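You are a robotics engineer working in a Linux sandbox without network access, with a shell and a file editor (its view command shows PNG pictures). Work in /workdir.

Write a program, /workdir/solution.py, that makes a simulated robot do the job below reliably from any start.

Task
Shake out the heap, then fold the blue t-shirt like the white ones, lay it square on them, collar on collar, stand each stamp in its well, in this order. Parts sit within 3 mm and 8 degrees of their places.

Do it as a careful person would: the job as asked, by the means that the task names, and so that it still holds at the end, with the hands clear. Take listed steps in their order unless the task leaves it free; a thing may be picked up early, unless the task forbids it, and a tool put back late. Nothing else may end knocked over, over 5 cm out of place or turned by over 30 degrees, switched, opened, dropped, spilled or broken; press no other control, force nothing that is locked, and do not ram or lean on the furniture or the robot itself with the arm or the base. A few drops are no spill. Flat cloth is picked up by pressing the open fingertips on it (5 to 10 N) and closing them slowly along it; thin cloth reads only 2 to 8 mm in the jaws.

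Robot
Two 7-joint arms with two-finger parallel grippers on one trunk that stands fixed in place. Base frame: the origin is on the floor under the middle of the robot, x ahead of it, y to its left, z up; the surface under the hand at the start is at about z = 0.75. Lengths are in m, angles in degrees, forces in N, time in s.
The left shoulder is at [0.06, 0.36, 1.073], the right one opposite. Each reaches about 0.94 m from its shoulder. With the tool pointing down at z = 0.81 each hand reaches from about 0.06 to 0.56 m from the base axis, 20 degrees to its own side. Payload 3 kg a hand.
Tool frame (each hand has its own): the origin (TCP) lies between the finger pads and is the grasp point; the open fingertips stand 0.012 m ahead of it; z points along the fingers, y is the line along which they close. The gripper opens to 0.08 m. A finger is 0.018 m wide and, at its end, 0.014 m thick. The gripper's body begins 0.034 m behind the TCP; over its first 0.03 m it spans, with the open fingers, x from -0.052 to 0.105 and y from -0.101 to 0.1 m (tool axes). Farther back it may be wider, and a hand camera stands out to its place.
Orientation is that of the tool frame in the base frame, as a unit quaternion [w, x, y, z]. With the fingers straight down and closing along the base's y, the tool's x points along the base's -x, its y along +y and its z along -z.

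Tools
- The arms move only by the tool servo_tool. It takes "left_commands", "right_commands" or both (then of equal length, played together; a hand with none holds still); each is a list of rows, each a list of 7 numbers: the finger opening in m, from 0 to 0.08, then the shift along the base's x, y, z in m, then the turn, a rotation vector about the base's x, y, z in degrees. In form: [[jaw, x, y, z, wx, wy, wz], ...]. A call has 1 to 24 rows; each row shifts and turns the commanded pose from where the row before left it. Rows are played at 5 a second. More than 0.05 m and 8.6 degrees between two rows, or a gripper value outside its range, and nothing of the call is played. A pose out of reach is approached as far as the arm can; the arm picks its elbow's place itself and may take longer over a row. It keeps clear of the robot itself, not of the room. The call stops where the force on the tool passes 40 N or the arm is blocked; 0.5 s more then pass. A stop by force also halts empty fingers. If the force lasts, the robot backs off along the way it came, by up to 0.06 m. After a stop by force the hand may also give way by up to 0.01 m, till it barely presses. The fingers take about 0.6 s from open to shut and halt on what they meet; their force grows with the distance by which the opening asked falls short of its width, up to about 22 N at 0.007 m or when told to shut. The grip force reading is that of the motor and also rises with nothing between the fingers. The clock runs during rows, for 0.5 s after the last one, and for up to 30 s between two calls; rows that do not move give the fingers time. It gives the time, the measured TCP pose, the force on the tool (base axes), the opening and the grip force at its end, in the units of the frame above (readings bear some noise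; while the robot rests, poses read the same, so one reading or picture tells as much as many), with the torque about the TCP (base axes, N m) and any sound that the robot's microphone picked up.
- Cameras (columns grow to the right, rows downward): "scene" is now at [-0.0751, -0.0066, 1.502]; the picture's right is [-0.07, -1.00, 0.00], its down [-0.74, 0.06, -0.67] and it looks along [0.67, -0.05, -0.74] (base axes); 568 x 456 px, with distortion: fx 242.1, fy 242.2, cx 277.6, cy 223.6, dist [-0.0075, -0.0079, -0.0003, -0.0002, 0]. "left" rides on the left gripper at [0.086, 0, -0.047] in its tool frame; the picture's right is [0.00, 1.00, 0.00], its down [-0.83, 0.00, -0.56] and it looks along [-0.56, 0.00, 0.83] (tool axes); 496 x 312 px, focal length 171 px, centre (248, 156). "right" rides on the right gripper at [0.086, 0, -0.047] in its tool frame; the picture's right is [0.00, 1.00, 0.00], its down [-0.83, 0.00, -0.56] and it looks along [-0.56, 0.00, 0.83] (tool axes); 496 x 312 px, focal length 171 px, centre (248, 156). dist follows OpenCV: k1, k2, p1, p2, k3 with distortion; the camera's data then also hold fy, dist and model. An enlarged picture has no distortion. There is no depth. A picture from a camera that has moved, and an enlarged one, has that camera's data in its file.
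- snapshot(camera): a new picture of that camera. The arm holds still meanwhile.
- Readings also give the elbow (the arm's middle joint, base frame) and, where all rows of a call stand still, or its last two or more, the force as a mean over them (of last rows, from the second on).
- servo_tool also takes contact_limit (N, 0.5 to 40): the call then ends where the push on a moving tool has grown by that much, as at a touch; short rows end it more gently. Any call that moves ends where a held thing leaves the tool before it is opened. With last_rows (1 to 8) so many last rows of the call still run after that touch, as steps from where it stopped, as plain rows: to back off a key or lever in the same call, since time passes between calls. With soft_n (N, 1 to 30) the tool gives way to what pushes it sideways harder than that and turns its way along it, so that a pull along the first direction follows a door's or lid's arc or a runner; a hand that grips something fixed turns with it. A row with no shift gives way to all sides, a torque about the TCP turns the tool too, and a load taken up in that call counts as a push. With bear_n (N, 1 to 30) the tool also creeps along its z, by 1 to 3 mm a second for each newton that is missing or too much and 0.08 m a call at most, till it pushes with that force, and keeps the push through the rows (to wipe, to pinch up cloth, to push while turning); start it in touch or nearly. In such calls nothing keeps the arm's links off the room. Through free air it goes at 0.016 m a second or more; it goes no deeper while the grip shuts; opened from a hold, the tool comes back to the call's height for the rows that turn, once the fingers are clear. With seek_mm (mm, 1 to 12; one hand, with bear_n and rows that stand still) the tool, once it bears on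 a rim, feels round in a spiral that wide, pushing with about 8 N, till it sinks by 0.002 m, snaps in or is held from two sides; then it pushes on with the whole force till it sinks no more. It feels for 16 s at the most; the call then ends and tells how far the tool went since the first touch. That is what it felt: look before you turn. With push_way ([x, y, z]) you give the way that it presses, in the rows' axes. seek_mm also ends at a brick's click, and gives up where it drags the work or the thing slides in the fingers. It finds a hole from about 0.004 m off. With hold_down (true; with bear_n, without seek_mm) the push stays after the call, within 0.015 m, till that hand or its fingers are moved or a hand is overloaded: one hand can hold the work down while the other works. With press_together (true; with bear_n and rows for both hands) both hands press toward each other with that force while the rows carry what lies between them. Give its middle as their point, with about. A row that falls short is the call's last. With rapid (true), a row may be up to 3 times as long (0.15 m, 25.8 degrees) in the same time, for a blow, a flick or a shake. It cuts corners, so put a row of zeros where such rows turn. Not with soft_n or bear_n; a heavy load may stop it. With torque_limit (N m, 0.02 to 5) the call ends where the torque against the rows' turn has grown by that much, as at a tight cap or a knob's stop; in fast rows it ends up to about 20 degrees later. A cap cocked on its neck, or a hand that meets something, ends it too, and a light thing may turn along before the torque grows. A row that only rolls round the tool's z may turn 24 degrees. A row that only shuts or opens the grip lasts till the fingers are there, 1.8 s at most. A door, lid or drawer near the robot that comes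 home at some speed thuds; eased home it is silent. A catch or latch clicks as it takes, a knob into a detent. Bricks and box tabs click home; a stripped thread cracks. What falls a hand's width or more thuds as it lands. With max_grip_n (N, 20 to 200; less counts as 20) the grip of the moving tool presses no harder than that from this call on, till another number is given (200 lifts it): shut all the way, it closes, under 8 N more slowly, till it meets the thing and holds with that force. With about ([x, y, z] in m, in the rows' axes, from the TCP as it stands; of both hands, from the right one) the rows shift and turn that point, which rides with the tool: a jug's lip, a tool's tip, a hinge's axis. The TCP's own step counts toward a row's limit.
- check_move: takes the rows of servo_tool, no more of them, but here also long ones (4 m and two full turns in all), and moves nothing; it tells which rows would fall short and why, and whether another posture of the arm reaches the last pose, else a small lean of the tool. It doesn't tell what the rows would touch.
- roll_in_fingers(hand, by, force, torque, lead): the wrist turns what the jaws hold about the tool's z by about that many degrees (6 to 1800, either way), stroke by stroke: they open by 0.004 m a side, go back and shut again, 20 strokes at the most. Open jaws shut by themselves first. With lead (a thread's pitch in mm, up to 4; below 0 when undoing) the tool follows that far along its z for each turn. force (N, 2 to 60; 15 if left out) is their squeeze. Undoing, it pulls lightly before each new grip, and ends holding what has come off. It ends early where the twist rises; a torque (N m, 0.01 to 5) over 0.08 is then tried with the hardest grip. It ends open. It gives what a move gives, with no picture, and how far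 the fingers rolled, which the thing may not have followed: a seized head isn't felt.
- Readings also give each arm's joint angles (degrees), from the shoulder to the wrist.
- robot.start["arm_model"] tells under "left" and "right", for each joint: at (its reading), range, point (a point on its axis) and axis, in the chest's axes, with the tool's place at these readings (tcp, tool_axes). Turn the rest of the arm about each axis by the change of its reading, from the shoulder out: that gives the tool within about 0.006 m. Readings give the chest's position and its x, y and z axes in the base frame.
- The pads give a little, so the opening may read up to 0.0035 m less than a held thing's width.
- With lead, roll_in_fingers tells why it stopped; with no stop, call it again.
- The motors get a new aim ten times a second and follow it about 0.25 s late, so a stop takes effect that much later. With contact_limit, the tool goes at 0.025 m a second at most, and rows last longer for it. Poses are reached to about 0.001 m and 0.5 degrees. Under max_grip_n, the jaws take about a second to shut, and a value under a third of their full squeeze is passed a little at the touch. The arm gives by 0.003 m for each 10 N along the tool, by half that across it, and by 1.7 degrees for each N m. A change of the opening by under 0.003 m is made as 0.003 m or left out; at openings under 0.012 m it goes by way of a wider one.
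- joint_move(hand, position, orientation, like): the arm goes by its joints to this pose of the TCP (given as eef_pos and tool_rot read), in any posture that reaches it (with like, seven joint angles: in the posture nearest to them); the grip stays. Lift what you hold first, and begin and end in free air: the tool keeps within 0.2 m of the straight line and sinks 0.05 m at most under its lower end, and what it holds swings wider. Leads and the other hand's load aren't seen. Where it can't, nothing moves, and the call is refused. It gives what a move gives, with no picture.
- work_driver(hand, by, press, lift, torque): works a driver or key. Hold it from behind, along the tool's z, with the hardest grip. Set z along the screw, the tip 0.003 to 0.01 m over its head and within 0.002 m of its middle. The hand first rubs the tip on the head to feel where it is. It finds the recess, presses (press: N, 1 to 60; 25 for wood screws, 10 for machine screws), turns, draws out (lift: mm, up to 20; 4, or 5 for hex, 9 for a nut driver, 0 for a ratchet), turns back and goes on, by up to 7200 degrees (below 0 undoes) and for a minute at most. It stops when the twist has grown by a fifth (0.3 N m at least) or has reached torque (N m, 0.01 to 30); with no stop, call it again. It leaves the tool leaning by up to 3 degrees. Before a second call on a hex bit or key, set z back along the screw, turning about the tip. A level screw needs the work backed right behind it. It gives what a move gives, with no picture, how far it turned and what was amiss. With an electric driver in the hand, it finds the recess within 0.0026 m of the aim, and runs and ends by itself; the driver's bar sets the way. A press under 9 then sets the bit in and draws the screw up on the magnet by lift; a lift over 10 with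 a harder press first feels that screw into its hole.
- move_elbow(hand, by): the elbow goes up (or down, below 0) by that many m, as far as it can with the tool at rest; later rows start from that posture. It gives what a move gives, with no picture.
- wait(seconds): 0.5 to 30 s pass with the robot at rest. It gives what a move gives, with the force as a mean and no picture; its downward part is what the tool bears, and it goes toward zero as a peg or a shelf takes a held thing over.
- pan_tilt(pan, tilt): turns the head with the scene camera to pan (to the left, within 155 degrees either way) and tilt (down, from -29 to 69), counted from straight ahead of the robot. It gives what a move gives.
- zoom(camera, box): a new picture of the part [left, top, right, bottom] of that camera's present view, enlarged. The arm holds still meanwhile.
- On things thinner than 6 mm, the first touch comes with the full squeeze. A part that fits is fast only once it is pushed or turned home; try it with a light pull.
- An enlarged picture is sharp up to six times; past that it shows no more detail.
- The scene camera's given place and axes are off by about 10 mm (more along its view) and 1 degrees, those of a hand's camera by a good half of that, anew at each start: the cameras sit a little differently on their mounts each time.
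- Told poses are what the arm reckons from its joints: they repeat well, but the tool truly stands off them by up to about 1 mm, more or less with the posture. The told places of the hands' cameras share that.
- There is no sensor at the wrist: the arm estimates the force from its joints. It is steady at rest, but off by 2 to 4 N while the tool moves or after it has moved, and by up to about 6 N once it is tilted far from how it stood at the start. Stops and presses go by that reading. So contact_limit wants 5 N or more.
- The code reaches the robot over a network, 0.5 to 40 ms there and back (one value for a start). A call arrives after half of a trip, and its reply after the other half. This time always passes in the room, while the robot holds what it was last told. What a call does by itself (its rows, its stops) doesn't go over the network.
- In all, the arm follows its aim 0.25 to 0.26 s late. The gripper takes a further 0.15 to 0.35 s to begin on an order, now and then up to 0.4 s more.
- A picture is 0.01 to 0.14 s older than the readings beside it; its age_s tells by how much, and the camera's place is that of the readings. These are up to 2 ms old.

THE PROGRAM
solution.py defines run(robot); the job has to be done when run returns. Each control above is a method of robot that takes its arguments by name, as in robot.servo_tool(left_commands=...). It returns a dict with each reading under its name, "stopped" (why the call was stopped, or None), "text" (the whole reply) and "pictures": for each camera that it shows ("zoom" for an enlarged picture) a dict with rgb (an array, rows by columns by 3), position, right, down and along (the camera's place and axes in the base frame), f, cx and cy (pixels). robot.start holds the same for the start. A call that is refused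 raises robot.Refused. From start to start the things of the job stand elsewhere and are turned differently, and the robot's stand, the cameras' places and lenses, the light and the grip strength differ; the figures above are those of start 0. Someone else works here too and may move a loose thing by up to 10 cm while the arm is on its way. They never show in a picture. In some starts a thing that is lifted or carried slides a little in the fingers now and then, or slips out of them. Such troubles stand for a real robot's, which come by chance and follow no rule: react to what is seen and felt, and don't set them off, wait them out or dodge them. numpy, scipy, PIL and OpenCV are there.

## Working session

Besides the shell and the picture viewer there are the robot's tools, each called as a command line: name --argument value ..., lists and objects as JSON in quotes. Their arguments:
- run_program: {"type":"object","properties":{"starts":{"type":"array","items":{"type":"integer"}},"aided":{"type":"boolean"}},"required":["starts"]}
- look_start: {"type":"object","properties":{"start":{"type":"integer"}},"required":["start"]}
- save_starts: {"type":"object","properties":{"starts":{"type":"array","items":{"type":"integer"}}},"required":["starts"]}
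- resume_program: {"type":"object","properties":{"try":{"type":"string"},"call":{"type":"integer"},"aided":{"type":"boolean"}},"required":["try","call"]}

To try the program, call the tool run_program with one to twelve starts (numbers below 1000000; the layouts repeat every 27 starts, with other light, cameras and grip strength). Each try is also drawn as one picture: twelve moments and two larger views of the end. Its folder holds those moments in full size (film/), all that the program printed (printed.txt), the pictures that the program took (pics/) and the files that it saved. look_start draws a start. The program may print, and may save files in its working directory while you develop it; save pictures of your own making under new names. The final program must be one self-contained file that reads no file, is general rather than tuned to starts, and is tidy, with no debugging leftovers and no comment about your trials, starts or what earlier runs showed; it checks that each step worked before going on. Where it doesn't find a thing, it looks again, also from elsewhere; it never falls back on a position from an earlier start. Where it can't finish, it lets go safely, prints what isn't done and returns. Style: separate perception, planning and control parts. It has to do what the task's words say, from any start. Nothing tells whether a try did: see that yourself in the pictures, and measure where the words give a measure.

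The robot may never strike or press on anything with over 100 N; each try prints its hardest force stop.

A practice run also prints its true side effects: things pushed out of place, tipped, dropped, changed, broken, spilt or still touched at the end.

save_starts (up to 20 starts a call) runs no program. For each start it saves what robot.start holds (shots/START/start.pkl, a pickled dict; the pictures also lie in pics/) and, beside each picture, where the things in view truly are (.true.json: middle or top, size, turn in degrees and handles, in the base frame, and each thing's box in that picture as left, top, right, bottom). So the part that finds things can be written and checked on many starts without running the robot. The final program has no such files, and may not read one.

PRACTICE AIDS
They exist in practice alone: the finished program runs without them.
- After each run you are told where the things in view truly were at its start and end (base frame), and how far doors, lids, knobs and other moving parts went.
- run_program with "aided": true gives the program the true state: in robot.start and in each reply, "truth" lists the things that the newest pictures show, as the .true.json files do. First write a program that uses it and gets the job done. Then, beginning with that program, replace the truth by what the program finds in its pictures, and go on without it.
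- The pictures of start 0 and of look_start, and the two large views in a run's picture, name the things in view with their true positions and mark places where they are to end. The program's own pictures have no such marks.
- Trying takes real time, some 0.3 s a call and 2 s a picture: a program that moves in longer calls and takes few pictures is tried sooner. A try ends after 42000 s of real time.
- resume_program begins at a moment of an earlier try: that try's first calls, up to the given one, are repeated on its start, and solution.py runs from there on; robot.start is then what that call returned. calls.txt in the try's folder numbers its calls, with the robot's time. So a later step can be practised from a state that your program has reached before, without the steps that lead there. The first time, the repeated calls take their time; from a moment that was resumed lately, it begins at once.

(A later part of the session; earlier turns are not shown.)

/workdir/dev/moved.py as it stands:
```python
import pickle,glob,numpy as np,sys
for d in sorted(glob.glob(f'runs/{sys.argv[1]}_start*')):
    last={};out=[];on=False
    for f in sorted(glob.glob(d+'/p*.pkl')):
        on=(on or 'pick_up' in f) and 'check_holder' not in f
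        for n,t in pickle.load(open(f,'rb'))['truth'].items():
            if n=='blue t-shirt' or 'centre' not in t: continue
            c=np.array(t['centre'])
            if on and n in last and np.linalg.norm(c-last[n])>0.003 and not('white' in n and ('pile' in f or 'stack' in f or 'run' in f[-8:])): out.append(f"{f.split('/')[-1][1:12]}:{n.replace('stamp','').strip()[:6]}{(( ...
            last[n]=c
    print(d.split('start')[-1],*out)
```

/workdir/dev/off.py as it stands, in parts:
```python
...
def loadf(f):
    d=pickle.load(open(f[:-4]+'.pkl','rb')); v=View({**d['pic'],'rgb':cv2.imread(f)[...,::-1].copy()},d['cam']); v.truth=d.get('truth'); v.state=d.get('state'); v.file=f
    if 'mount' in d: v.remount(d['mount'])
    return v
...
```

View /workdir/v/a.png

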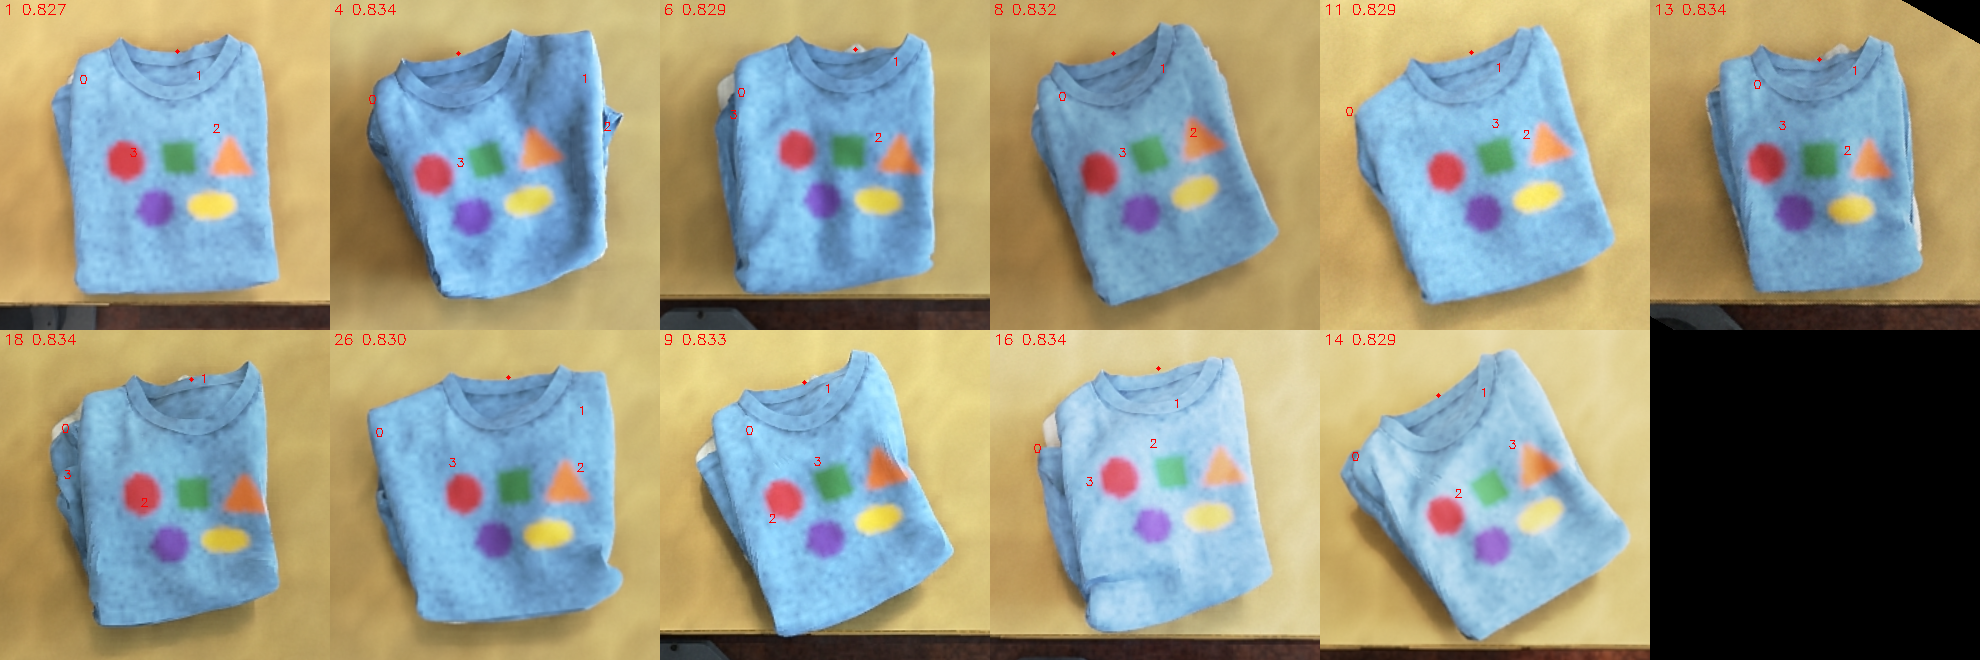

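```bash
cd /workdir; cat dev/corn.py; cat dev/off.py; ls runs/023_start1 | head -100
```

```text
import sys
exec(open('dev/off.py').read())
run=sys.argv[1]
def T(f):
    d=pickle.load(open(f[:-4]+'.pkl','rb')); return d['truth']['blue t-shirt'],d['state']
for s in sys.argv[2:]:
    r=f'runs/{run}_start{s}'; out=[]
    for tag,k in (('fold_sides',-1),('fold_hem',0),('lay_on_pile',0),('lay_on_pile',1),('inspect',0)):
        fs=sorted(glob.glob(f'{r}/p[0-9][0-9][0-9]_{tag}.png'))
        if not fs: continue
        t,st=T(fs[k]); c=np.array(t['own_corners']); n=np.array(t['neck'])
        if tag=='lay_on_pile':
            l,rr=np.array(st['left_eef_pos']),np.array(st['right_eef_pos']); y=unit(at_height(l-rr,0)); o=at_height((l+rr)/2,.75)
        else:
            o=at_height(t['centre'],.75); ax=unit(at_height(n-o,0)); ax*=np.sign(ax[0]); y=np.cross(UP,ax)
        x=np.cross(y,UP); L=((c-o)@np.array([x,y,UP]).T*1000).round().astype(int)
        out.append(' '.join('%4d,%4d,%3d'%tuple(p) for p in L[:2])+(' w%.1f/%.1f'%(st['left_width']*1e3,st['right_width']*1e3) if tag=='lay_on_pile' and k else ''))
    print('%2s'%s,' | '.join(out))
import pickle,glob,sys,os,re
os.chdir('/workdir')
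for f in sorted(glob.glob('src/[a-d]*.py')): exec(compile(open(f).read(),f,'exec'))
RUNS=[f'runs/005_start{i}' for i in (14,9,2,15,16,21,0,17,22,7,10,23)]
def load(run,tag,k=0):
    f=sorted(glob.glob(f'{run}/p[0-9][0-9][0-9]_{tag}.png'))[k]; return loadf(f)
def loadf(f):
    d=pickle.load(open(f[:-4]+'.pkl','rb')); v=View({**d['pic'],'rgb':cv2.imread(f)[...,::-1].copy()},d['cam']); v.truth=d.get('truth'); v.state=d.get('state'); v.file=f
    if 'mount' in d: v.remount(d['mount'])
    return v
np.set_printoptions(precision=4,suppress=True,linewidth=200)
NAME={'red':'round stamp','green':'square stamp','orange':'triangular stamp','purple':'hexagonal stamp','yellow':'oval stamp'}
def draw(v,P,crop=None,size=200):
    im=v.rgb[...,::-1].copy(); px=v.pixels(P)
    if crop is not None:
        c=v.pixels(crop[0]); h=crop[1]*v.scale(crop[0])/2; k=size/2/h; Mx=np.array([[k,0,size/2-k*c[0]],[0,k,size/2-k*c[1]]]); im=cv2.warpAffine(im,Mx,(size,size),flags=cv2.INTER_CUBIC); px=px*k+Mx[:,2]
    for p in px: cv2.circle(im,tuple(np.round(p*8).astype(int).clip(-30000,30000).tolist()),6,(255,255,0),-1,cv2.LINE_AA,3)
    return im
def sheet(ims,cols,out='v/a.png'):
    ims=list(ims)+[ims[0]*0]*(-len(ims)%cols); cv2.imwrite(out,np.vstack([np.hstack(ims[i:i+cols]) for i in range(0,len(ims),cols)]))
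LOG=print
def topdown(v,c,half,size=300,z=0.755):
    g=np.linspace(half,-half,size); P=np.stack(np.broadcast_arrays(c[0]+g[:,None],c[1]+g[None],z),-1); k=size/2/half
    im=(sample(v.rgb,v.pixels(P))*v.clear(v.pixels(P))[...,None]).astype(np.uint8)[...,::-1].copy()
    return im,lambda p:(int(round((half-p[1]+c[1])*k)),int(round((half-p[0]+c[0])*k)))
calls.txt
film
film.png
log.txt
p001_search.pkl
p001_search.png
p002_measure_mount.pkl
p002_measure_mount.png
p003_measure_mount.pkl
p003_measure_mount.png
p004_measure_mount.pkl
p004_measure_mount.png
p005_measure_mount.pkl
p005_measure_mount.png
p006_measure_mount.pkl
p006_measure_mount.png
p007_search.pkl
p007_search.png
p008_measure_mount.pkl
p008_measure_mount.png
p009_measure_mount.pkl
p009_measure_mount.png
p010_measure_mount.pkl
p010_measure_mount.png
p011_measure_mount.pkl
p011_measure_mount.png
p012_measure_mount.pkl
p012_measure_mount.png
p013_survey.pkl
p013_survey.png
p014_clear_the_way.pkl
p014_clear_the_way.png
p015_clear_the_way.pkl
p015_clear_the_way.png
p016_inspect_stamp.pkl
p016_inspect_stamp.png
p017_inspect_stamp.pkl
p017_inspect_stamp.png
p018_inspect_stamp.pkl
p018_inspect_stamp.png
p019_inspect_stamp.pkl
p019_inspect_stamp.png
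p020_inspect_stamp.pkl
p020_inspect_stamp.png
p021_inspect_stamp.pkl
p021_inspect_stamp.png
p022_inspect_stamp.pkl
p022_inspect_stamp.png
p023_inspect_stamp.pkl
p023_inspect_stamp.png
p024_inspect_stamp.pkl
p024_inspect_stamp.png
p025_inspect_stamp.pkl
p025_inspect_stamp.png
p026_stand_aside.pkl
p026_stand_aside.png
p027_take.pkl
p027_take.png
p028_inspect_stamp.pkl
p028_inspect_stamp.png
p029_inspect_stamp.pkl
p029_inspect_stamp.png
p030_stand_aside.pkl
p030_stand_aside.png
p031_take.pkl
p031_take.png
p032_inspect_stamp.pkl
p032_inspect_stamp.png
p033_inspect_stamp.pkl
p033_inspect_stamp.png
p034_pick_up.pkl
p034_pick_up.png
p035_pick_up.pkl
p035_pick_up.png
p036_pick_up.pkl
p036_pick_up.png
p037_take_lowest.pkl
p037_take_lowest.png
p038_stretch.pkl
p038_stretch.png
p039_take_free_sleeve.pkl
p039_take_free_sleeve.png
p040_stretch.pkl
p040_stretch.png
p041_hang_by_hem.pkl
p041_hang_by_hem.png
p042_lay_open.pkl
p042_lay_open.png
p043_fold_sides.pkl
p043_fold_sides.png
p044_fold_sides.pkl
p044_fold_sides.png
p045_fold_sides.pkl
p045_fold_sides.png
p046_fold_hem.pkl
p046_fold_hem.png
p047_find_pile.pkl
p047_find_pile.png
p048_find_pile.pkl
p048_find_pile.png
```

```bash
cd /workdir; sed -i "s/if not fs: continue/if len(fs)<=max(k,0): continue/; s/('lay_on_pile',0),('lay_on_pile',1)/('lay_on_pile',0)/; s/if tag=='lay_on_pile' and k else/if tag=='lay_on_pile' else/" dev/corn.py; python dev/corn.py 023 1 4 6 8 11 13 18 26 9 16 14 | cut -c1-200; cat dev/str2.py; sed -n 1,30p runs/023_start13/log.txt | cut -c1-420
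```

```text
 1  227,  34, 18  217, -40, 22 | -119,  44,  3 -111, -17,  3 |   -1,  64, 86   -6, -31, 90 w6.3/6.0 |   85,  84, 48   93, -21, 48
 4  207,  81, 24  222,  -3, 22 | -122,  55, 14 -112, -28,  4 |   -4,  89, 85  -49, -91, 87 w3.7/3.1 |  104,  88, 39   50, -99, 39
 6  215,  11, 14  223, -53, 22 |  -76,  64,  7 -124,   8,  4 |   -5,  66,107  -15, -73, 79 w5.5/4.7 |   56,  94, 54  112, -38, 45
 8  222,  23, 19  225, -28, 19 | -113,  18, -5 -112, -25, -2 |   -5,  48, 85  -11, -28, 83 w5.7/5.5 |   93,  56, 46   89, -40, 46
11  226,  26, 17  222, -29, 19 | -115,  50,  1 -117,  -5,-11 |  -11,  98, 85   -7, -37, 80 w5.1/6.6 |   76, 117, 40   97, -23, 50
13  222,  10, 15  228, -21, 20 | -117,   1,  2 -111, -24,  3 |   -9,  27, 70    1, -46, 81 w4.0/6.0 |   86,  57, 46   96, -32, 50
18  218,   7, 15  228, -54, 18 | -104,  66,  2 -100,  -2, 32 |   -5,  69, 84   -1, -45, 64 w3.8/6.1 |   56, 105, 51  122, -12, 47
26  215,  20, 15  224, -24, 16 | -113,  29,  4 -115, -10,  4 |  -13, 100, 77  -31, -82, 82 w2.5/3.5 |   62, 116, 13   85, -69, 43
 9  220,  21, 19  228, -47, 14 |  -80,  49,-20 -112, -14,-33 |    3,  36, 94   -7, -46, 73 w5.1/5.4 |   82,  57, 49  106, -21, 48
16  224,  56, 30  220, -28, 13 |  -63,  95, 41  -98,  19,-23 |    8,  84,120   -4, -38, 90 w6.9/4.7 |   48, 109, 49   91, -18, 48
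14  222,  33, 27  224, -38, 18 |  -74,  50,-41  -81, -17,-53 |    6,  62, 71   -4, -47, 74 w5.6/7.0 |   96,  92, 58   98, -39, 46
import sys
exec(open('dev/off.py').read())
run,tag,k=sys.argv[1],sys.argv[2],int(sys.argv[3]); ims=[]; w=float(sys.argv[4])
for s in sys.argv[5:]:
    try: v=load(f'runs/{run}_start{s}',tag,k)
    except IndexError: continue
    t=v.truth and v.truth.get('blue t-shirt')
    o=shirt_outline([v],[0.6,-0.15],.758,0.6); c=(o.min(0)+o.max(0))/2
    im,px=topdown(v,c,.24,560,.758)
    if t:
        for i,p in enumerate(t['own_corners']): cv2.putText(im,str(i),(px(p)[0]-4,px(p)[1]+4),0,.4,(0,0,255))
        cv2.circle(im,px(t['neck']),2,(0,0,255),-1)
    h=int(w/.48*280); im=im[:,280-h:280+h].copy()
    cv2.putText(im,s+(' %.3f'%t['top_z'] if t else ''),(3,14),0,.5,(0,0,255)); ims.append(im)
sheet(ims,6)
0/0 variant 13 0.019
14/56 mount right 5 [2.8 2.8 0.5] [ 0.48  0.05 -0.13] [ 0.5721 -0.5595  0.788 ] [ 0.2 -1.5 28.3] 0.96
26/100 mount left 5 [ 0.3 -0.2 -3.6] [ 0.64 -0.14 -0.56] [0.6448 0.1765 0.7772] [ 0.1 -0.3 -0. ] 0.15
30/110 edge 0.3700000000000002 board 0.08045968291072508 0.41800000000000026
36/136   inspect red [0.4943 0.2563 0.7598] 0 0.98 p17 true err [-0.7  0.2  1.3] tilt 0
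42/150   inspect green [0.5502 0.2224 0.7601] 0 0.96 p19 true err [-0.7  0.3  1.6] tilt 0
45/160   inspect orange [0.4603 0.1764 0.7595] 0 0.94 p21 true err [-4.8  2.2  1. ] tilt 0
49/171   inspect purple [0.536  0.1244 0.7596] 0 0.94 p23 true err [-0.9  0.3  1.1] tilt 0
52/183   inspect yellow [0.4107 0.2844 0.7506] 0 0.96 p25 true err [-1.2  0.3  1.1] tilt 0
55/194   take purple grasp [90.  0.  0.] put [99.  0.  0.] [0.57  0.325 0.792]
59/201     over 0.99 [-0.2 -0.2 -0.4]
65/220    !! 13 14 0.008 stopped in row 14 (left hand): the force on the tool passed its limit at 86 N (t left joints allow a turn about the tool's z of: [170.0, -240.0] stops so far: 1, the hardest at 86 N l [0.571, 0.325, 0.814] w=0.0101 F=[-1.3, -0.9, 3.2] q=[0, 22, 4, 134, -4, 24, -74] | r [0.671, -0.6, 1.06] w=0.08 F=[1.1, 0.4, -0.7] q=[-8, 20, -15, 94, 5, 67, -160]
65/220 TROUBLE a hand could not follow its path
87/294   inspect purple [0.5648 0.3241 0.7505] 0 0.95 p39 true err [-1.1 -0.   0. ] tilt 0
87/294 CLEARED
87/294  holding [] l [0.483, 0.266, 0.899] w=0.08 F=[-1.1, -0.1, 0.6] q=[12, 0, 3, 147, -19, 38, -59] | r [0.671, -0.599, 1.06] w=0.08 F=[1.2, 0.2, 0.8] q=[-9, 20, -15, 94, 5, 67, -160]
95/320     plan 0.0 {'r': (1, [0], [])}
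95/320   tip right [ 0.65  -0.261  0.75 ] 91 corner 2 at 9
98/420     press {'r': ([0.6514, -0.2605, 0.7656], 7.2)}
100/502     pinched {'r': 0.0027}
100/502  holding ['right'] l [0.63, 0.659, 1.078] w=0.08 F=[-0.9, -1.8, 0.1] q=[-13, 17, -17, 96, 5, 68, -121] | r [0.651, -0.261, 0.822] w=0.0027 F=[0.9, -0.4, -0.4] q=[7, 30, 3, 116, -3, 33, -169]
109/876     plan 0.1 {'l': (-35, [0], [])}
109/876   tip left [ 0.652 -0.134  0.75 ] -105 corner 3 at 11
113/1051     press {'l': ([0.6528, -0.135, 0.7665], 13.1)}
116/1205     pinched {'l': 0.0032}
116/1205  holding ['left', 'right'] l [0.652, -0.135, 0.82] w=0.0032 F=[-0.5, 0.2, 1.7] q=[27, 62, 22, 61, -22, 60, -166] | r [0.451, -0.39, 1.01] w=0.0026 F=[-0.1, 1.5, 0.1] q=[2, -25, -6, 156, -4, 44, -172]
120/1394    !! 2 8 0.004 stopped in row 4 (left hand): the force on the tool changed by as much as was as left joints allow a turn about the tool's z of: [70.0, -340.0] right joints allow a turn about the tool's z of: [350.0, -80.0] stops so far: 1, the ha l [0.48, 0.058, 1.248] w=0.0032 F=[1.2, -3.2, 1.8] q=[12, -27, 21, 129, 14, 45, -187] | r [0.481, -0.397, 1.249] w=0.0026 F=[0.8, 2.4, 0.0] q=[2, -35, -5, 131, -5,
124/1547   stretch 0.44 ['corner 3 at 13', 'corner 2 at 1']
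124/1547     print 0
124/1547     square 134 0.95
```

```bash
cd /workdir; cat src/e3_stamps.py src/d2_stamp_plan.py src/e1_arms.py
```

```text
class StampWork:
    """Stands stamps aside and in their wells, with the left hand."""

    def __init__(self, table):
        self.table, self.arms, self.eyes = table, table.arms, table.eyes

    def take(self, colour, goals):
        """Takes a stamp by its knob and carries it over one of the goals.

        Returns its pose in the hand and the pose that puts it down, or None if it was moved or lost."""
        arms, stamp = self.arms, self.table.stamps[colour]
        obstacles = self.table.obstacles(colour)
        for grasp, put in stamp_moves("left", colour, stamp, goals, obstacles, arms.pose["left"])[:25]:
            over = grasp.but(by=0.04 * (UP if stamp.tilt > 55 else stamp.R[:, 2]))
            carry = carrying_legs(grasp, put, relative(tool_body(grasp), stamp), obstacles)
            if arms.can(*travel_legs(arms.pose, {"left": over}), {"left": grasp}, *carry, {"left": put}):
                break
        else:
            raise Trouble(f"the {colour} stamp cannot be reached")
        LOG("  take", colour, "grasp", np.round([grasp.az, grasp.lean, grasp.roll]), "put", np.round([put.az, put.lean, put.roll]), put.p.round(3))  #D
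        arms.travel(still=1, left=over)
        view = self.eyes.see("left", stamp.world(HEAD / 2), 0.1)
        seen, share = refit_stamp(colour, [view], stamp, self.table.holder)
        LOG("    over", round(share, 2), ((seen.world(HEAD) - stamp.world(HEAD)) * 1000).round(1))  #D
        if share < 0.4 or np.linalg.norm(seen.world(HEAD) - stamp.world(HEAD)) > 0.006:
            return None
        arms.run({"left": grasp, "step": 0.0105}, {"left": grasp})
        held = relative(arms.tool("left"), stamp)
        arms.run({"left": grasp.but(jaw=0)}, *carry, max_grip_n=STAMP_GRIP)
        LOG("    carried", round(carry[0]["left"].p[2], 3), arms.width("left"), arms.state["left_finger_force"])  #D
        return (held, put.but(jaw=0)) if arms.width("left") > 0.008 else None

    def release(self):
        opened = self.arms.pose["left"].but(jaw=KNOB_JAW)
        self.arms.run({"left": opened, "rows": 2}, {"left": opened.but(z=TRAVEL_HEIGHT), "step": 0.03})
        self.arms.lift_elbow("left")

    def in_hand(self, colour, held):
        """The held stamp's pose in the hand as its camera sees it, or None if it is not there."""
        tool = self.arms.tool("left")
        stamp = combined(tool, held)
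        view = self.eyes.see("left", stamp.world(HEAD / 3), 0.085)
        for slide in (0, 0.004, 0.008):
            start = Body(stamp.p - slide * UP, stamp.R)
            seen, share = refit_stamp(colour, [view], start, self.table.holder, (0.004, 0.002, 0.001, 0.001))
            LOG("    in hand", round(share, 2), ((relative(tool, seen).p - held.p) * 1000).round(2), turn_vector(relative(tool, seen).R @ held.R.T).round(1))  #D
            if share > 0.55:
                return relative(tool, seen)
        return None

    def stand_aside(self, colour):
        """Stands a stamp upright on bare table, away from where the shirt is folded."""
        table = self.table
        middle = np.array([table.edge + 0.2, table.board[1] + 0.245])
        views = [self.eyes.look("left", at_height(middle, TABLE), 0.45, 0.34, az=90)]
        others = table.obstacles(colour)
        spots = [middle + [x, y] for y in (0, 0.025) for x in (0, 0.07, -0.07, 0.14, 0.035, -0.035, 0.21, -0.12)]
        spots += [np.array([table.edge + x, table.board[1] + y]) for x in (0.41, 0.45) for y in (0.18, 0.12)]
        spots = [spot for spot in spots if is_bare(views, spot, 0.04)
                 and (np.linalg.norm(others[:, :2] - spot, axis=1) - others[:, 3]).min() > 0.04]
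        if not spots:
            raise Trouble("there is no free place to stand a stamp")
        goals = [Body(at_height(spot, TABLE + 0.001), turn(angle * UP)) for spot in spots[:2] for angle in range(0, 360, 30)]
        if (taken := self.take(colour, goals)) is not None:
            held, put = taken
            self.arms.attempt({"left": put, "step": 0.005}, contact_limit=7)
            ball = combined(self.arms.tool("left"), held).world(HEAD / 3)
            table.stamps[colour] = Body(at_height(ball, TABLE), np.eye(3))
        self.release()

    def clear_the_way(self):
        """Moves the stamps that the shirt or the hands would brush against."""
        table = self.table
        views = table.overviews([table.edge + 0.16, table.board[1] + 0.09])
        for colour in WELLS:
            with suppress(Trouble):
                table.find_stamp(colour, views)
        for colour in sorted(table.stamps, key=lambda c: table.stamps[c].tilt):
            for _ in range(3):
                if colour not in table.stamps or table.stamps[colour].world(HEAD / 2)[1] > table.board[1] + 0.07:
                    break
                with self.arms.recovering():
                    self.stand_aside(colour)
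                with suppress(Trouble):
                    table.find_stamp(colour)

    def insert(self, colour):
        """Takes an upright stamp, lines it up with its well by eye and lowers it in."""
        arms, table = self.arms, self.table
        taken = self.take(colour, well_poses(colour, table.holder))
        held = taken and taken[0]
        for nudge in (None, 0, 0, 0.001, -0.001):
            held = held and self.in_hand(colour, held)
            if held is None:
                break
            stamp = combined(arms.tool("left"), held)
            others = [stamp] + [table.stamps[other] for other in table.seated]
            holder, share = fit_holder([self.eyes.see("left", table.holder.p, 0.2)], table.holder, others)
            LOG("    holder", round(share, 2), ((holder.p - table.holder.p) * 1000).round(2), turn_vector(holder.R @ table.holder.R.T).round(1))  #D
            if share < 0.4:
                break
            goal = max(well_poses(colour, holder, 0.003), key=lambda pose: np.trace(pose.R.T @ stamp.R))
            goal.p += (nudge or 0) * arms.tool("left").R[:, 0]
            arms.settle("left", pose_for(goal, held, arms.pose["left"]))
            if nudge is None:
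                continue
            above = arms.pose["left"]
            arms.attempt({"left": above.but(by=-(0.002 + WELL_DEPTH) * holder.R[:, 2]), "step": 0.0018}, contact_limit=6)
            depth = -holder.local(combined(arms.tool("left"), held).p)[2]
            LOG("    depth", round(depth * 1000, 1), arms.force("left"))  #D
            if depth > WELL_DEPTH - 0.003:
                table.seated.add(colour)
                self.release()
                return
            arms.run({"left": above, "rows": 3})
        if arms.width("left") > 0.008 and arms.pose["left"].jaw == 0:
            self.put_back(colour, held or taken[0])
        self.release()

    def put_back(self, colour, held):
        put = pose_for(self.table.stamps[colour], held, self.arms.pose["left"])
        put = max((put.but(az=put.az + 360 * k) for k in (-1, 0, 1)), key=lambda pose: wrist_room("left", pose))
        self.arms.travel(left=put.but(by=0.02 * UP))
        self.arms.attempt({"left": put, "step": 0.004}, contact_limit=7)

    def seat_all(self):
        """Works on the stamps till each is seen to stand in its well."""
        table, tries = self.table, dict.fromkeys(WELLS, 0)
        self.arms.park("right")
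        table.check_holder()
        while waiting := [colour for colour in WELLS if colour not in table.seated and tries[colour] < 7]:
            colour = min(waiting, key=lambda c: (c not in table.stamps, tries[c], c in table.stamps and table.stamps[c].tilt > 55))
            tries[colour] += 1 if colour in table.stamps else 4
            with self.arms.recovering():
                stamp = table.find_stamp(colour)
                if is_seated(colour, stamp, table.holder):
                    table.seated.add(colour)
                elif stamp.tilt > 55:
                    self.stand_aside(colour)
                else:
                    self.insert(colour)
                    table.check_holder()
        if missing := [colour for colour in WELLS if colour not in table.seated]:
            raise Trouble("still outside: " + ", ".join(missing))
def holder_balls(holder):
    spots = [[x, y, -0.015] for x in np.linspace(-0.04, 0.04, 5) for y in np.linspace(-0.072, 0.072, 8)]
    return np.c_[holder.world(spots), np.full(len(spots), 0.017)]


def tool_body(pose):
    return Body(pose.p, pose.R)


def relative(frame, body):
    return Body(frame.local(body.p), frame.R.T @ body.R)


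def combined(frame, body):
    return Body(frame.world(body.p), frame.R @ body.R)


def pose_for(goal, held, like):
    """The hand's pose that brings a held thing to its goal."""
    R = goal.R @ held.R.T
    return like.fitted(goal.p - R @ held.p, R)


def well_poses(colour, holder, height=0.0):
    """The stamp's poses over its well, one for each turn at which it fits."""
    return [combined(holder, Body(at_height(WELLS[colour], height), turn(angle * UP)))
            for angle in range(0, 360, SYMMETRY[colour])]


def is_seated(colour, stamp, holder):
    local = relative(holder, stamp)
    return (np.linalg.norm(local.p[:2] - WELLS[colour]) < 0.0025 and local.p[2] < 0.003 - WELL_DEPTH and local.tilt < 6)


def knob_grasps(stamp):
    """Poses of the hand around a stamp's head."""
    head, axis = stamp.world(HEAD), stamp.R[:, 2]
    if stamp.tilt > 55:
        return [Pose(head + 0.0045 * UP, heading(-axis) + az, lean, jaw=KNOB_JAW)
                for az, lean in ((0, 45), (0, 37), (0, 30), (180, -16))]
    tip = turn(stamp.tilt * unit(np.cross(UP, axis)))
    return [Pose(head, az, jaw=KNOB_JAW).fitted(head, tip @ Pose(head, az, lean).R)
            for az in range(0, 360, 15) for lean in (0, -15, 18)]


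def stamp_moves(hand, colour, stamp, goals, obstacles, present):
    """Pairs of poses that take a stamp up and put it down at one of the goals, best first."""
    def windings(pose):
        turned = [pose.but(az=pose.az + 360 * k) for k in (-2, -1, 0, 1)]
        return [(pose_cost(hand, q, obstacles), q) for q in turned if wrist_room(hand, q) > -30]

    moves = []
    for grasp in knob_grasps(stamp):
        held = relative(tool_body(grasp), stamp)
        puts = []
        for goal in goals:
            upright = pose_for(goal, held, grasp)
            put = upright.but(lean=np.clip(upright.lean, -36, 60))
            sole = combined(tool_body(put), held).world(stamp_outline(colour, 0.0))
            put.p[2] -= goal.local(sole)[:, 2].min()
            puts += [(cost + (abs(put.lean - upright.lean) / 15) ** 2, q) for cost, q in windings(put)]
        for cost, first in windings(grasp):
            options = [(cost + more + abs(put.az - first.az) / 300 + abs(first.az - present.az) / 400, first, put)
                       for more, put in puts]
            moves += sorted(options, key=lambda move: move[0])[:8 if stamp.tilt > 55 else 1]
    return [move[1:] for move in sorted(moves, key=lambda move: move[0]) if move[0] < 25]


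def carrying_legs(grasp, put, held, obstacles):
    """Legs that carry a held stamp to just over the pose put, as low as the obstacles allow."""
    for z in np.arange(max(grasp.p[2], put.p[2], TABLE + 0.055) + 0.014, TRAVEL_HEIGHT + 0.06, 0.01):
        first, last = grasp.but(z=z, jaw=0), put.but(z=z, jaw=0)
        path = [poses["left"] for poses in sample_legs({"left": first}, [{"left": last, "step": 0.015, "spin": 15}])]
        balls = [np.vstack([arm_balls("left", pose)[0], stamp_balls([combined(tool_body(pose), held)])]) for pose in path]
        if ball_gap(np.vstack(balls), obstacles) > -0.004:
            break
    return [{"left": pose, "step": 0.03, "spin": 12} for pose in (first, last, put.but(by=0.014 * UP, jaw=0))]
class Trouble(Exception):
    """A step did not go as planned."""


class Arms:
    """Moves the hands along legs. A leg is a dict with the hands' goal poses and, if wanted,
    step (m a row), spin (degrees a row) and rows (the least number of rows)."""

    def __init__(self, robot):
        self.robot, self.state = robot, dict(robot.start)
        self.pose = {}
        for hand in HANDS:
            tool = self.tool(hand)
            self.pose[hand] = Pose(tool.p, wrist_middle(hand, tool.p), jaw=min(0.08, self.width(hand))).fitted(tool.p, tool.R)

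    def tool(self, hand):
        w, x, y, z = self.state[hand + "_tool_rot"]
        return Body(self.state[hand + "_eef_pos"], Rotation.from_quat([x, y, z, w]).as_matrix())

    def width(self, hand):
        return self.state[hand + "_width"]

    def force(self, hand):
        return np.array(self.state[hand + "_wrist_force"])

    def call(self, name, **arguments):
        try:
            reply = getattr(self.robot, name)(**arguments)
        except self.robot.Refused as refusal:
            raise Trouble(f"the robot refused {name}: {refusal}") from refusal
        self.state.update({key: value for key, value in reply.items() if key != "pictures"})
        return reply

    def commands(self, path):
        rows, before = {hand + "_commands": [] for hand in path[0]}, dict(self.pose)
        for poses in path:
            for hand, pose in poses.items():
                step = (pose.jaw, *(pose.p - before[hand].p), *turn_vector(pose.R @ before[hand].R.T))
                rows[hand + "_commands"].append([float(value) for value in step])
            before.update(poses)
        return rows

    def can(self, *legs):
        """Whether the robot expects to follow these legs in full."""
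        path = sample_legs(self.pose, [{**leg, "step": 0.5, "spin": 60, "rows": 1} for leg in legs])
        try:
            text = self.call("check_move", **self.commands(path[:24]))["text"]
        except Trouble:
            return False
        if "would fall short" in text: LOG("   check:", text[:200])  #D
        return "would fall short" not in text

    def miss(self, poses):
        """How far the hands are from poses; a degree counts as 2.8 mm."""
        return max(max(np.linalg.norm(self.tool(hand).p - pose.p), 0.0028 * np.linalg.norm(turn_vector(self.tool(hand).R @ pose.R.T)))
                   for hand, pose in poses.items())

    def attempt(self, *legs, **options):
        """Plays the legs, going on where a row falls a little short; False if the robot was stopped or missed the end."""
        path = sample_legs(self.pose, legs)
        while path:
            part, path = path[:24], path[24:]
            rows = self.commands(part)
            table = np.concatenate(list(rows.values()))
            if np.linalg.norm(table[:, 1:4], axis=1).max() > 0.0499 or np.linalg.norm(table[:, 4:], axis=1).max() > 8.55:
                rows["rapid"] = True
            stopped = self.call("servo_tool", **rows, **options)["stopped"]
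            self.pose.update(part[-1])
            if stopped or self.miss(part[-1]) > 0.014:
                row = np.argmin([self.miss(poses) for poses in part])
                LOG("   !!", row, len(part), round(self.miss(part[row]), 3), str(stopped)[:80], TEXT(self.state)[:150], STATE(self))  #D
                self.pose.update({hand: pose.fitted(self.tool(hand).p, self.tool(hand).R) for hand, pose in part[row].items()})
                if stopped or row == len(part) - 1 or self.miss(part[row]) > 0.03:
                    return False
                path = part[row + 1:] + path
        return True

    def run(self, *legs, **options):
        if not self.attempt(*legs, **options):
            raise Trouble("a hand could not follow its path")

    def way_to(self, goals):
        """Legs through free air to the goals, if possible such that the robot expects to follow them."""
        ways = travel_ways(self.pose, goals)
        return next((way for way in ways if len(ways) == 1 or self.can(*way)), ways[0])

    def travel(self, still=0, **goals):
        self.run(*self.way_to(goals), *[goals] * still)

    def settle(self, hand, goal):
        """Brings the measured pose to the goal more closely than one move does."""
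        for _ in range(2):
            tool, aim = self.tool(hand), self.pose[hand]
            miss, twist = goal.p - tool.p, goal.R @ tool.R.T
            if np.linalg.norm(miss * [1, 1, 0.3]) > 0.0005 or np.linalg.norm(turn_vector(twist)) > 0.7:
                self.run({hand: aim.fitted(aim.p + miss, twist @ aim.R), "rows": 2})

    def lift_elbow(self, hand):
        sag = arm_joints(hand, self.pose[hand])[0][2] - self.state[hand + "_elbow"][2]
        if sag > 0.04:
            self.call("move_elbow", hand=hand, by=float(sag))
            LOG("   elbow", hand, round(sag, 3), STATE(self))  #D

    def unwind(self, hand):
        """Turns an upper arm back that has wound up toward its stops; the hand must be in free air."""
        joints, pose = self.state[hand + "_joint angles"], self.pose[hand]
        if abs(joints[2]) > 50:
            elbow, wrist = (point - SHOULDER[hand] for point in arm_joints(hand, pose)[:2])
            like = [-SIDE[hand] * heading(wrist), heading([elbow[2], elbow[:2] @ unit(wrist[:2])]) - 14.6, 0, joints[3], 0, *joints[5:]]
            with suppress(Trouble):
                self.call("joint_move", hand=hand, position=pose.p.tolist(), like=[float(angle) for angle in like],
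                          orientation=np.roll(Rotation.from_matrix(pose.R).as_quat(), 1).tolist())
            LOG("   unwind", hand, np.round(joints), np.round(self.state[hand + "_joint angles"]), round(self.miss({hand: pose}), 4))  #D

    def let_go(self):
        """Puts down whatever the hands hold, opens them and raises them."""
        for hand in HANDS:
            pose = self.pose[hand]
            if pose.jaw < 0.002 and pose.p[2] > TABLE + 0.07 and self.width(hand) > 0.001:
                self.attempt({hand: pose.but(z=TABLE + 0.12 if pose.p[2] > TABLE + 0.12 else None)})
                self.attempt({hand: self.pose[hand].but(z=TABLE + 0.04)}, contact_limit=6)
        for hand in HANDS:
            opened = self.pose[hand].but(jaw=max(self.pose[hand].jaw, 0.04))
            self.attempt({hand: opened}, {hand: opened.but(z=max(opened.p[2], TRAVEL_HEIGHT))})

    @contextmanager
    def recovering(self):
        """Frees the hands after a step that went wrong, so that it can be tried again."""
        try:
            yield
        except Trouble as trouble:
            LOG("TROUBLE", trouble)  #D
            self.let_go()

    def park(self, *hands):
        goals = {hand: parking_pose(hand, self.pose[hand]) for hand in hands}
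        if goals := {hand: goal for hand, goal in goals.items() if np.linalg.norm(goal.p - self.pose[hand].p) > 0.01}:
            self.travel(**goals)
            for hand in goals:
                self.unwind(hand)
                self.lift_elbow(hand)


class Eyes:
    """Takes enlarged pictures of places, with the cameras' measured mounts."""

    def __init__(self, arms):
        self.arms = arms
        self.mounts = {camera: np.zeros(6) for camera in (*HANDS, "scene")}
        self.whole = {camera: View(arms.call("snapshot", camera=camera)["pictures"][camera], camera)
                      for camera in self.mounts}
        self.in_tool = {hand: relative(arms.tool(hand), Body(*self.whole[hand].told)) for hand in HANDS}

    def see(self, camera, point, size):
        """A view of the given size in metres around a point, from where the camera is."""
        whole = self.whole[camera]
        if camera in HANDS:
            place = combined(self.arms.tool(camera), self.in_tool[camera])
            whole.told = (place.p, place.R)
        whole.remount(self.mounts[camera])
        full = np.array(whole.rgb.shape[1::-1])
        half = full * np.clip(size * whole.scale(point) / full[1], 1 / 6, 1) / 2
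        middle = np.clip(whole.pixels(point), half, full - half)
        box = [int(round(value)) for value in (*(middle - half), *(middle + half))]
        picture = self.arms.call("zoom", camera=camera, box=box)["pictures"]["zoom"]
        KEEP(self, camera, picture)  #D
        return View(picture, camera, self.mounts[camera])

    def look(self, hand, point, size, height, side=0.0, az=None, lean=12.0):
        """Brings a hand's camera over a point and takes a view of it."""
        arms, other = self.arms, other_hand(hand)
        wish = Pose(point, arms.pose[hand].az if az is None else az, lean)
        other_arm = arm_balls(other, arms.pose[other])[0] + [0, 0, 0, 0.05]
        for pose in viewing_poses(hand, point, height, side, wish, 1 if az is None else 3, other_arm)[:30:3]:
            if arms.can(*travel_legs(arms.pose, {hand: pose})):
                arms.travel(still=1, **{hand: pose})
                return self.see(hand, point, size)
        raise Trouble("no view from the hand's camera can be reached")
```

```bash
cd /workdir; grep -n "" runs/023_start13/calls.txt | sed -n 70,100p | cut -c1-260; ls runs/023_start13 | grep -v pkl | sed -n 28,48p | tr '\n' ' '; python - <<'E'
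exec(open('dev/off.py').read())
for f in sorted(glob.glob('runs/023_start13/p0[23][0-9]_*.png'))[5:]:
    v=loadf(f)
    print(f[-24:],v.state['time_s'],{k[:3]:(np.round(t.get('centre',t.get('middle',t.get('top'))),3).tolist()) for k,t in (v.truth or {}).items() if k[:3] in('hex','tri','squ','rou')})
E
```

```text
70:70 48.6 s servo_tool
71:71 48.6 s zoom
72:72 49.5 s check_move
73:73 50.6 s servo_tool
74:74 50.7 s zoom
75:75 50.8 s check_move
76:76 52.0 s servo_tool
77:77 52.1 s zoom
78:78 53.3 s check_move
79:79 55.4 s servo_tool
80:80 55.4 s zoom
81:81 56.4 s check_move
82:82 58.7 s servo_tool
83:83 58.7 s zoom
84:84 60.3 s servo_tool
85:85 64.6 s servo_tool
86:86 65.9 s servo_tool
87:87 66.9 s servo_tool
88:88 67.0 s check_move
89:89 68.3 s servo_tool
90:90 68.3 s zoom
91:91 68.4 s check_move
92:92 70.3 s servo_tool
93:93 70.3 s zoom
94:94 70.4 s check_move
95:95 72.5 s servo_tool
96:96 72.5 s zoom
97:97 72.6 s check_move
98:98 73.9 s servo_tool
99:99 74.0 s zoom
100:100 74.1 s check_move
p024_inspect_stamp.png p025_inspect_stamp.png p026_stand_aside.png p027_take.png p028_inspect_stamp.png p029_inspect_stamp.png p030_find_stamp.png p031_find_stamp.png p032_find_stamp.png p033_find_stamp.png p034_find_stamp.png p035_find_stamp.png p036_find_stamp.png p037_find_stamp.png p038_inspect_stamp.png p039_inspect_stamp.png p040_pick_up.png p041_pick_up.png p042_pick_up.png p043_take_lowest.png p044_stretch.png 3/p025_inspect_stamp.png 52.0 {'rou': [0.495, 0.256, 0.784], 'squ': [0.551, 0.222, 0.784], 'tri': [0.465, 0.174, 0.784], 'hex': [0.537, 0.124, 0.784]}
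t13/p026_stand_aside.png 55.4 {'rou': [0.495, 0.256, 0.784], 'squ': [0.551, 0.222, 0.784], 'tri': [0.465, 0.174, 0.784], 'hex': [0.537, 0.124, 0.784]}
23_start13/p027_take.png 58.7 {'rou': [0.495, 0.256, 0.784], 'squ': [0.551, 0.222, 0.784], 'tri': [0.465, 0.174, 0.784], 'hex': [0.537, 0.124, 0.784]}
3/p028_inspect_stamp.png 68.3 {'rou': [0.495, 0.256, 0.784], 'squ': [0.551, 0.222, 0.784], 'tri': [0.465, 0.174, 0.784], 'hex': [0.566, 0.324, 0.776]}
3/p029_inspect_stamp.png 70.3 {'rou': [0.495, 0.256, 0.784], 'squ': [0.551, 0.222, 0.784], 'tri': [0.465, 0.174, 0.784], 'hex': [0.566, 0.324, 0.776]}
rt13/p030_find_stamp.png 72.5 {'rou': [0.495, 0.256, 0.784], 'squ': [0.551, 0.222, 0.784], 'tri': [0.465, 0.174, 0.784], 'hex': [0.566, 0.324, 0.776]}
rt13/p031_find_stamp.png 73.9 {'rou': [0.495, 0.256, 0.784], 'squ': [0.551, 0.222, 0.784], 'tri': [0.465, 0.174, 0.784], 'hex': [0.566, 0.324, 0.776]}
rt13/p032_find_stamp.png 75.4 {'rou': [0.495, 0.256, 0.784], 'squ': [0.551, 0.222, 0.784], 'tri': [0.465, 0.174, 0.784], 'hex': [0.566, 0.324, 0.776]}
rt13/p033_find_stamp.png 76.8 {'rou': [0.495, 0.256, 0.784], 'squ': [0.551, 0.222, 0.784], 'tri': [0.465, 0.174, 0.784], 'hex': [0.566, 0.324, 0.776]}
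rt13/p034_find_stamp.png 78.5 {'rou': [0.495, 0.256, 0.784], 'squ': [0.551, 0.222, 0.784], 'tri': [0.465, 0.174, 0.784], 'hex': [0.566, 0.324, 0.776]}
rt13/p035_find_stamp.png 80.7 {'rou': [0.495, 0.256, 0.784], 'squ': [0.551, 0.222, 0.784], 'tri': [0.465, 0.174, 0.784], 'hex': [0.566, 0.324, 0.776]}
rt13/p036_find_stamp.png 82.8 {'rou': [0.495, 0.256, 0.784], 'squ': [0.551, 0.222, 0.784], 'tri': [0.465, 0.174, 0.784], 'hex': [0.566, 0.324, 0.776]}
rt13/p037_find_stamp.png 84.2 {'rou': [0.495, 0.256, 0.784], 'squ': [0.551, 0.222, 0.784], 'tri': [0.465, 0.174, 0.784], 'hex': [0.566, 0.324, 0.776]}
3/p038_inspect_stamp.png 85.8 {'rou': [0.495, 0.256, 0.784], 'squ': [0.551, 0.222, 0.784], 'tri': [0.465, 0.174, 0.784], 'hex': [0.566, 0.324, 0.776]}
3/p039_inspect_stamp.png 87.1 {'rou': [0.495, 0.256, 0.784], 'squ': [0.551, 0.222, 0.784], 'tri': [0.465, 0.174, 0.784], 'hex': [0.566, 0.324, 0.776]}
```

```bash
cd /workdir; grep -h "carried" runs/0{13,19,21,23}_start*/log.txt | awk '{printf "%s ", $4}' ; echo; grep -h "in hand" runs/0{13,21}_start*/log.txt | sed 's/[][]/ /g' | awk '{printf "%.1f ", $7}'; echo; python dev/moved.py 023 | cut -c1-220 | head -50
```

```text
0.0185 0.0196 0.0032} 0.0032} 0.0024} 0.0024} 0.0046} 0.0196 0.0192 0.0192 0.0196 0.0196 0.0194 0.0194 0.0024} 0.002} 0.0027} 0.0032, 0.0194 0.0196 0.0194 0.0194 0.0194 0.0197 0.0195 0.0022} 0.0022} 0.007} 0.0036} 0.0034} 0.0031} 0.0032} 0.0196 0.0196 0.0195 0.0195 0.0196 0.0195 0.0195 0.0195 0.0192 0.0037} 0.0065} 0.0018, 0.0192 0.0192 0.0192 0.0192 0.0192 0.0192 0.0197 0.0027} 0.0016} 0.0026} 0.003, 0.0194 0.0194 0.0194 0.0192 0.0192 0.0196 0.0193 0.0034} 0.0034} 0.0039} 0.0034} 0.0031} 0.0022} 0.0034, 0.0193 0.0193 0.0193 0.0193 0.0196 0.0195 0.0022} 0.0022} 0.0025} 0.004} 0.003} 0.003} 0.0027} 0.002} 0.0195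 0.0195 0.0195 0.0192 0.0192 0.0192 0.0194 0.0194 0.0194 0.0031} 0.006} 0.006} 0.0032} 0.0034} 0.0029} 0.0022} 0.0196 0.0196 0.0194 0.0194 0.0194 0.0194 0.0194 0.0194 0.0067} 0.0036} 0.0026} 0.0053} 0.0034} 0.0024} 0.0038} 0.0} 0.0194 0.0194 0.0194 0.0192 0.0194 0.0194 0.0195 0.0058} 0.0022} 0.0026} 0.0026, 0.0045, 0.0} 0.0038} 0.0} 0.0048} 0.0195 0.0192 0.0195 0.0195 0.0195 0.0192 0.0194 0.0197 0.0026} 0.0035} 0.0032} 0.0023} 0.0032, 0.0191 0.0191 0.0191 0.0194 0.0194 0.0195 0.0192 0.0195 0.0026} 0.0019} 0.0022} 0.0035, 0.0035} 0.0048} 0.0198 0.0195 0.0198 0.0195 0.0195 0.0192 0.0196 0.0196 0.0194 0.0195 0.0195 0.0192 0.0192 0.0192 0.0196 0.0196 0.0195 0.0194 0.0194 0.0194 0.0194 0.0197 0.0192 0.0191 0.0197 0.0195 0.0192 0.0195 0.0192 0.0196 0.0196 0.0192 0.0192 0.0192 0.0192 0.0194 0.0196 0.0194 0.0194 0.0196 0.0194 0.0194 0.0195 0.0195 0.0196 0.0195 0.0195 0.0196 0.0195 0.0195 0.0192 0.0195 0.0192 0.0192 0.0192 0.0192 0.0192 0.0192 0.0196 0.0192 0.0194 0.0194 0.0192 0.0192 0.0193 0.0196 0.0196 0.0196 0.0193 0.0193 0.0193 0.0195 0.0195 0.0195 0.0195 0.0192 0.0195 0.0195 0.0195 0.0195 0.0195 0.0195 0.0192 0.0196 0.0194 0.0196 0.0194 0.0194 0.0194 0.0194 0.0194 0.0194 0.0194 0.0197 0.0194 0.0194 0.0194 0.0194 0.0194 0.0194 0.0192 0.0192 0.0192 0.0192 0.0192 0.0198 0.0192 0.0194 0.0197 0.0194 0.0194 0.0194 0.0194 0.0194 0.0192 0.0192 0.0195 0.0195 0.0195 0.0195 0.0195 0.0195 0.0195 0.0192 0.0194 0.0194 0.0195 0.0195 0.0195 0.0195 0.0195 0.0194 0.0193 0.0196 0.0194 0.0192 0.0192 0.0195 0.0195 0.0195 0.0193 0.0193 0.0195 0.0192 0.0195 
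2.1 0.2 0.1 -0.1 0.3 -0.2 -0.1 -0.0 -0.3 0.5 -0.1 -0.3 -2.1 0.2 0.0 0.2 0.2 -0.0 0.3 0.1 -0.1 -0.4 0.1 -0.2 0.5 -0.5 0.1 -0.4 -0.2 0.4 0.1 -0.1 -0.3 0.3 0.4 0.0 0.2 -0.4 0.2 0.1 -0.1 -0.4 0.1 -0.1 -0.3 -0.2 -0.5 0.1 -0.0 -0.1 -0.0 -0.2 -0.2 -0.9 0.6 -0.6 -0.2 -0.1 0.1 -0.6 0.2 -0.3 0.2 -0.8 0.5 -1.4 0.2 0.1 0.3 0.1 -0.5 0.5 -0.5 0.1 0.6 -0.2 -0.2 -0.0 -1.0 -0.3 0.3 -0.2 0.2 -1.1 -0.1 -0.2 -0.1 -0.2 0.1 -0.4 1.1 -0.3 0.1 0.1 0.1 0.5 -0.0 -0.5 0.7 0.0 -1.7 0.1 -0.2 0.2 0.3 0.2 0.1 0.2 0.2 0.2 -0.4 0.2 -0.8 0.1 -0.7 0.2 0.8 2.5 -2.6 -0.9 -0.1 -0.1 0.2 0.8 -0.1 1.0 0.3 -0.1 0.4 -0.1 -1.3 0.2 0.3 -0.2 -0.1 1.6 0.5 -0.4 -2.0 0.4 1.3 -2.1 -1.4 0.1 0.6 0.1 -0.1 -0.2 0.3 -0.1 -0.0 -0.1 0.1 0.2 0.8 -0.3 0.0 0.3 0.2 -0.0 -0.7 0.4 -0.3 0.0 0.2 -1.5 0.3 0.1 -0.2 -1.5 0.3 1.4 -0.4 0.2 -0.1 -0.1 -0.1 -0.1 -0.2 0.5 -0.3 -0.1 0.4 0.2 0.5 0.4 0.2 0.1 0.3 -0.0 -0.2 -0.2 -0.5 -0.1 -0.1 -1.0 -0.1 -0.0 -0.1 -0.2 -0.1 0.4 0.1 -0.5 0.8 0.1 -0.1 0.1 0.7 -0.9 -0.7 0.1 -0.5 -0.2 0.4 0.4 0.0 0.1 -0.3 0.4 0.1 0.0 -0.7 0.1 0.4 -0.2 0.6 -0.3 0.6 -0.1 -0.3 -0.2 0.9 -0.3 0.2 -0.0 0.1 -0.1 -0.3 -0.2 0.0 0.1 -0.0 0.0 0.2 -0.5 -0.0 0.0 0.1 0.4 -0.3 0.1 -0.2 0.4 0.8 -0.3 0.0 0.3 -0.4 0.1 0.1 -0.2 0.3 -0.2 0.9 0.1 -0.1 0.1 -0.5 -0.1 0.2 -0.1 -0.1 -0.2 -0.7 0.1 0.3 -0.2 -0.1 0.3 0.1 0.4 0.0 0.1 -0.3 0.1 0.3 -0.2 -0.1 -0.3 0.7 0.1 0.0 0.5 0.2 0.2 -0.3 0.1 0.2 0.4 -0.3 -0.3 -0.1 -0.2 -0.1 0.4 -0.1 0.2 -0.3 -0.1 -0.2 -0.3 -0.3 0.6 0.7 0.2 0.5 0.4 -1.5 0.6 -0.2 0.0 1.6 -0.1 -0.2 -2.1 -0.1 -2.9 0.4 9.5 0.3 0.3 -0.4 0.1 0.4 0.0 0.0 -0.0 0.0 -0.2 0.3 -0.1 -0.1 0.1 0.0 0.2 -0.0 0.3 -0.1 0.1 0.2 -0.3 
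1 044_fold_si:holder[-6, -6] 044_fold_si:hexago[-6, -11] 044_fold_si:oval[-3, -4] 046_fold_he:board[-6, -10] 051_inspect:folded[69, -206]
11 048_inspect:folded[3, -187]
13 054_inspect:folded[54, -171] 061_take_lo:triang[10, -40]
14 050_inspect:folded[97, -151]
16 054_inspect:folded[50, -153]
18 047_inspect:folded[40, -178]
26 040_stretch:holder[3, -18] 040_stretch:square[3, -19] 040_stretch:triang[3, -20] 040_stretch:oval[0, -10] 044_fold_si:holder[0, -5] 044_fold_si:square[-1, -8] 044_fold_si:triang[0, -10] 047_fold_he:board[3, -24] 052_i
3 040_fold_si:holder[-7, -6] 040_fold_si:square[-9, -10] 040_fold_si:triang[-5, -13] 040_fold_si:hexago[-8, -12] 040_fold_si:oval[-4, -9] 041_fold_si:square[-2, -3] 041_fold_si:triang[-1, -3] 041_fold_si:hexago[-1, -3] 0
4 050_inspect:folded[10, -50]
6 052_inspect:folded[50, -161]
8 052_inspect:folded[11, -148]
9 054_inspect:folded[44, -113]
```

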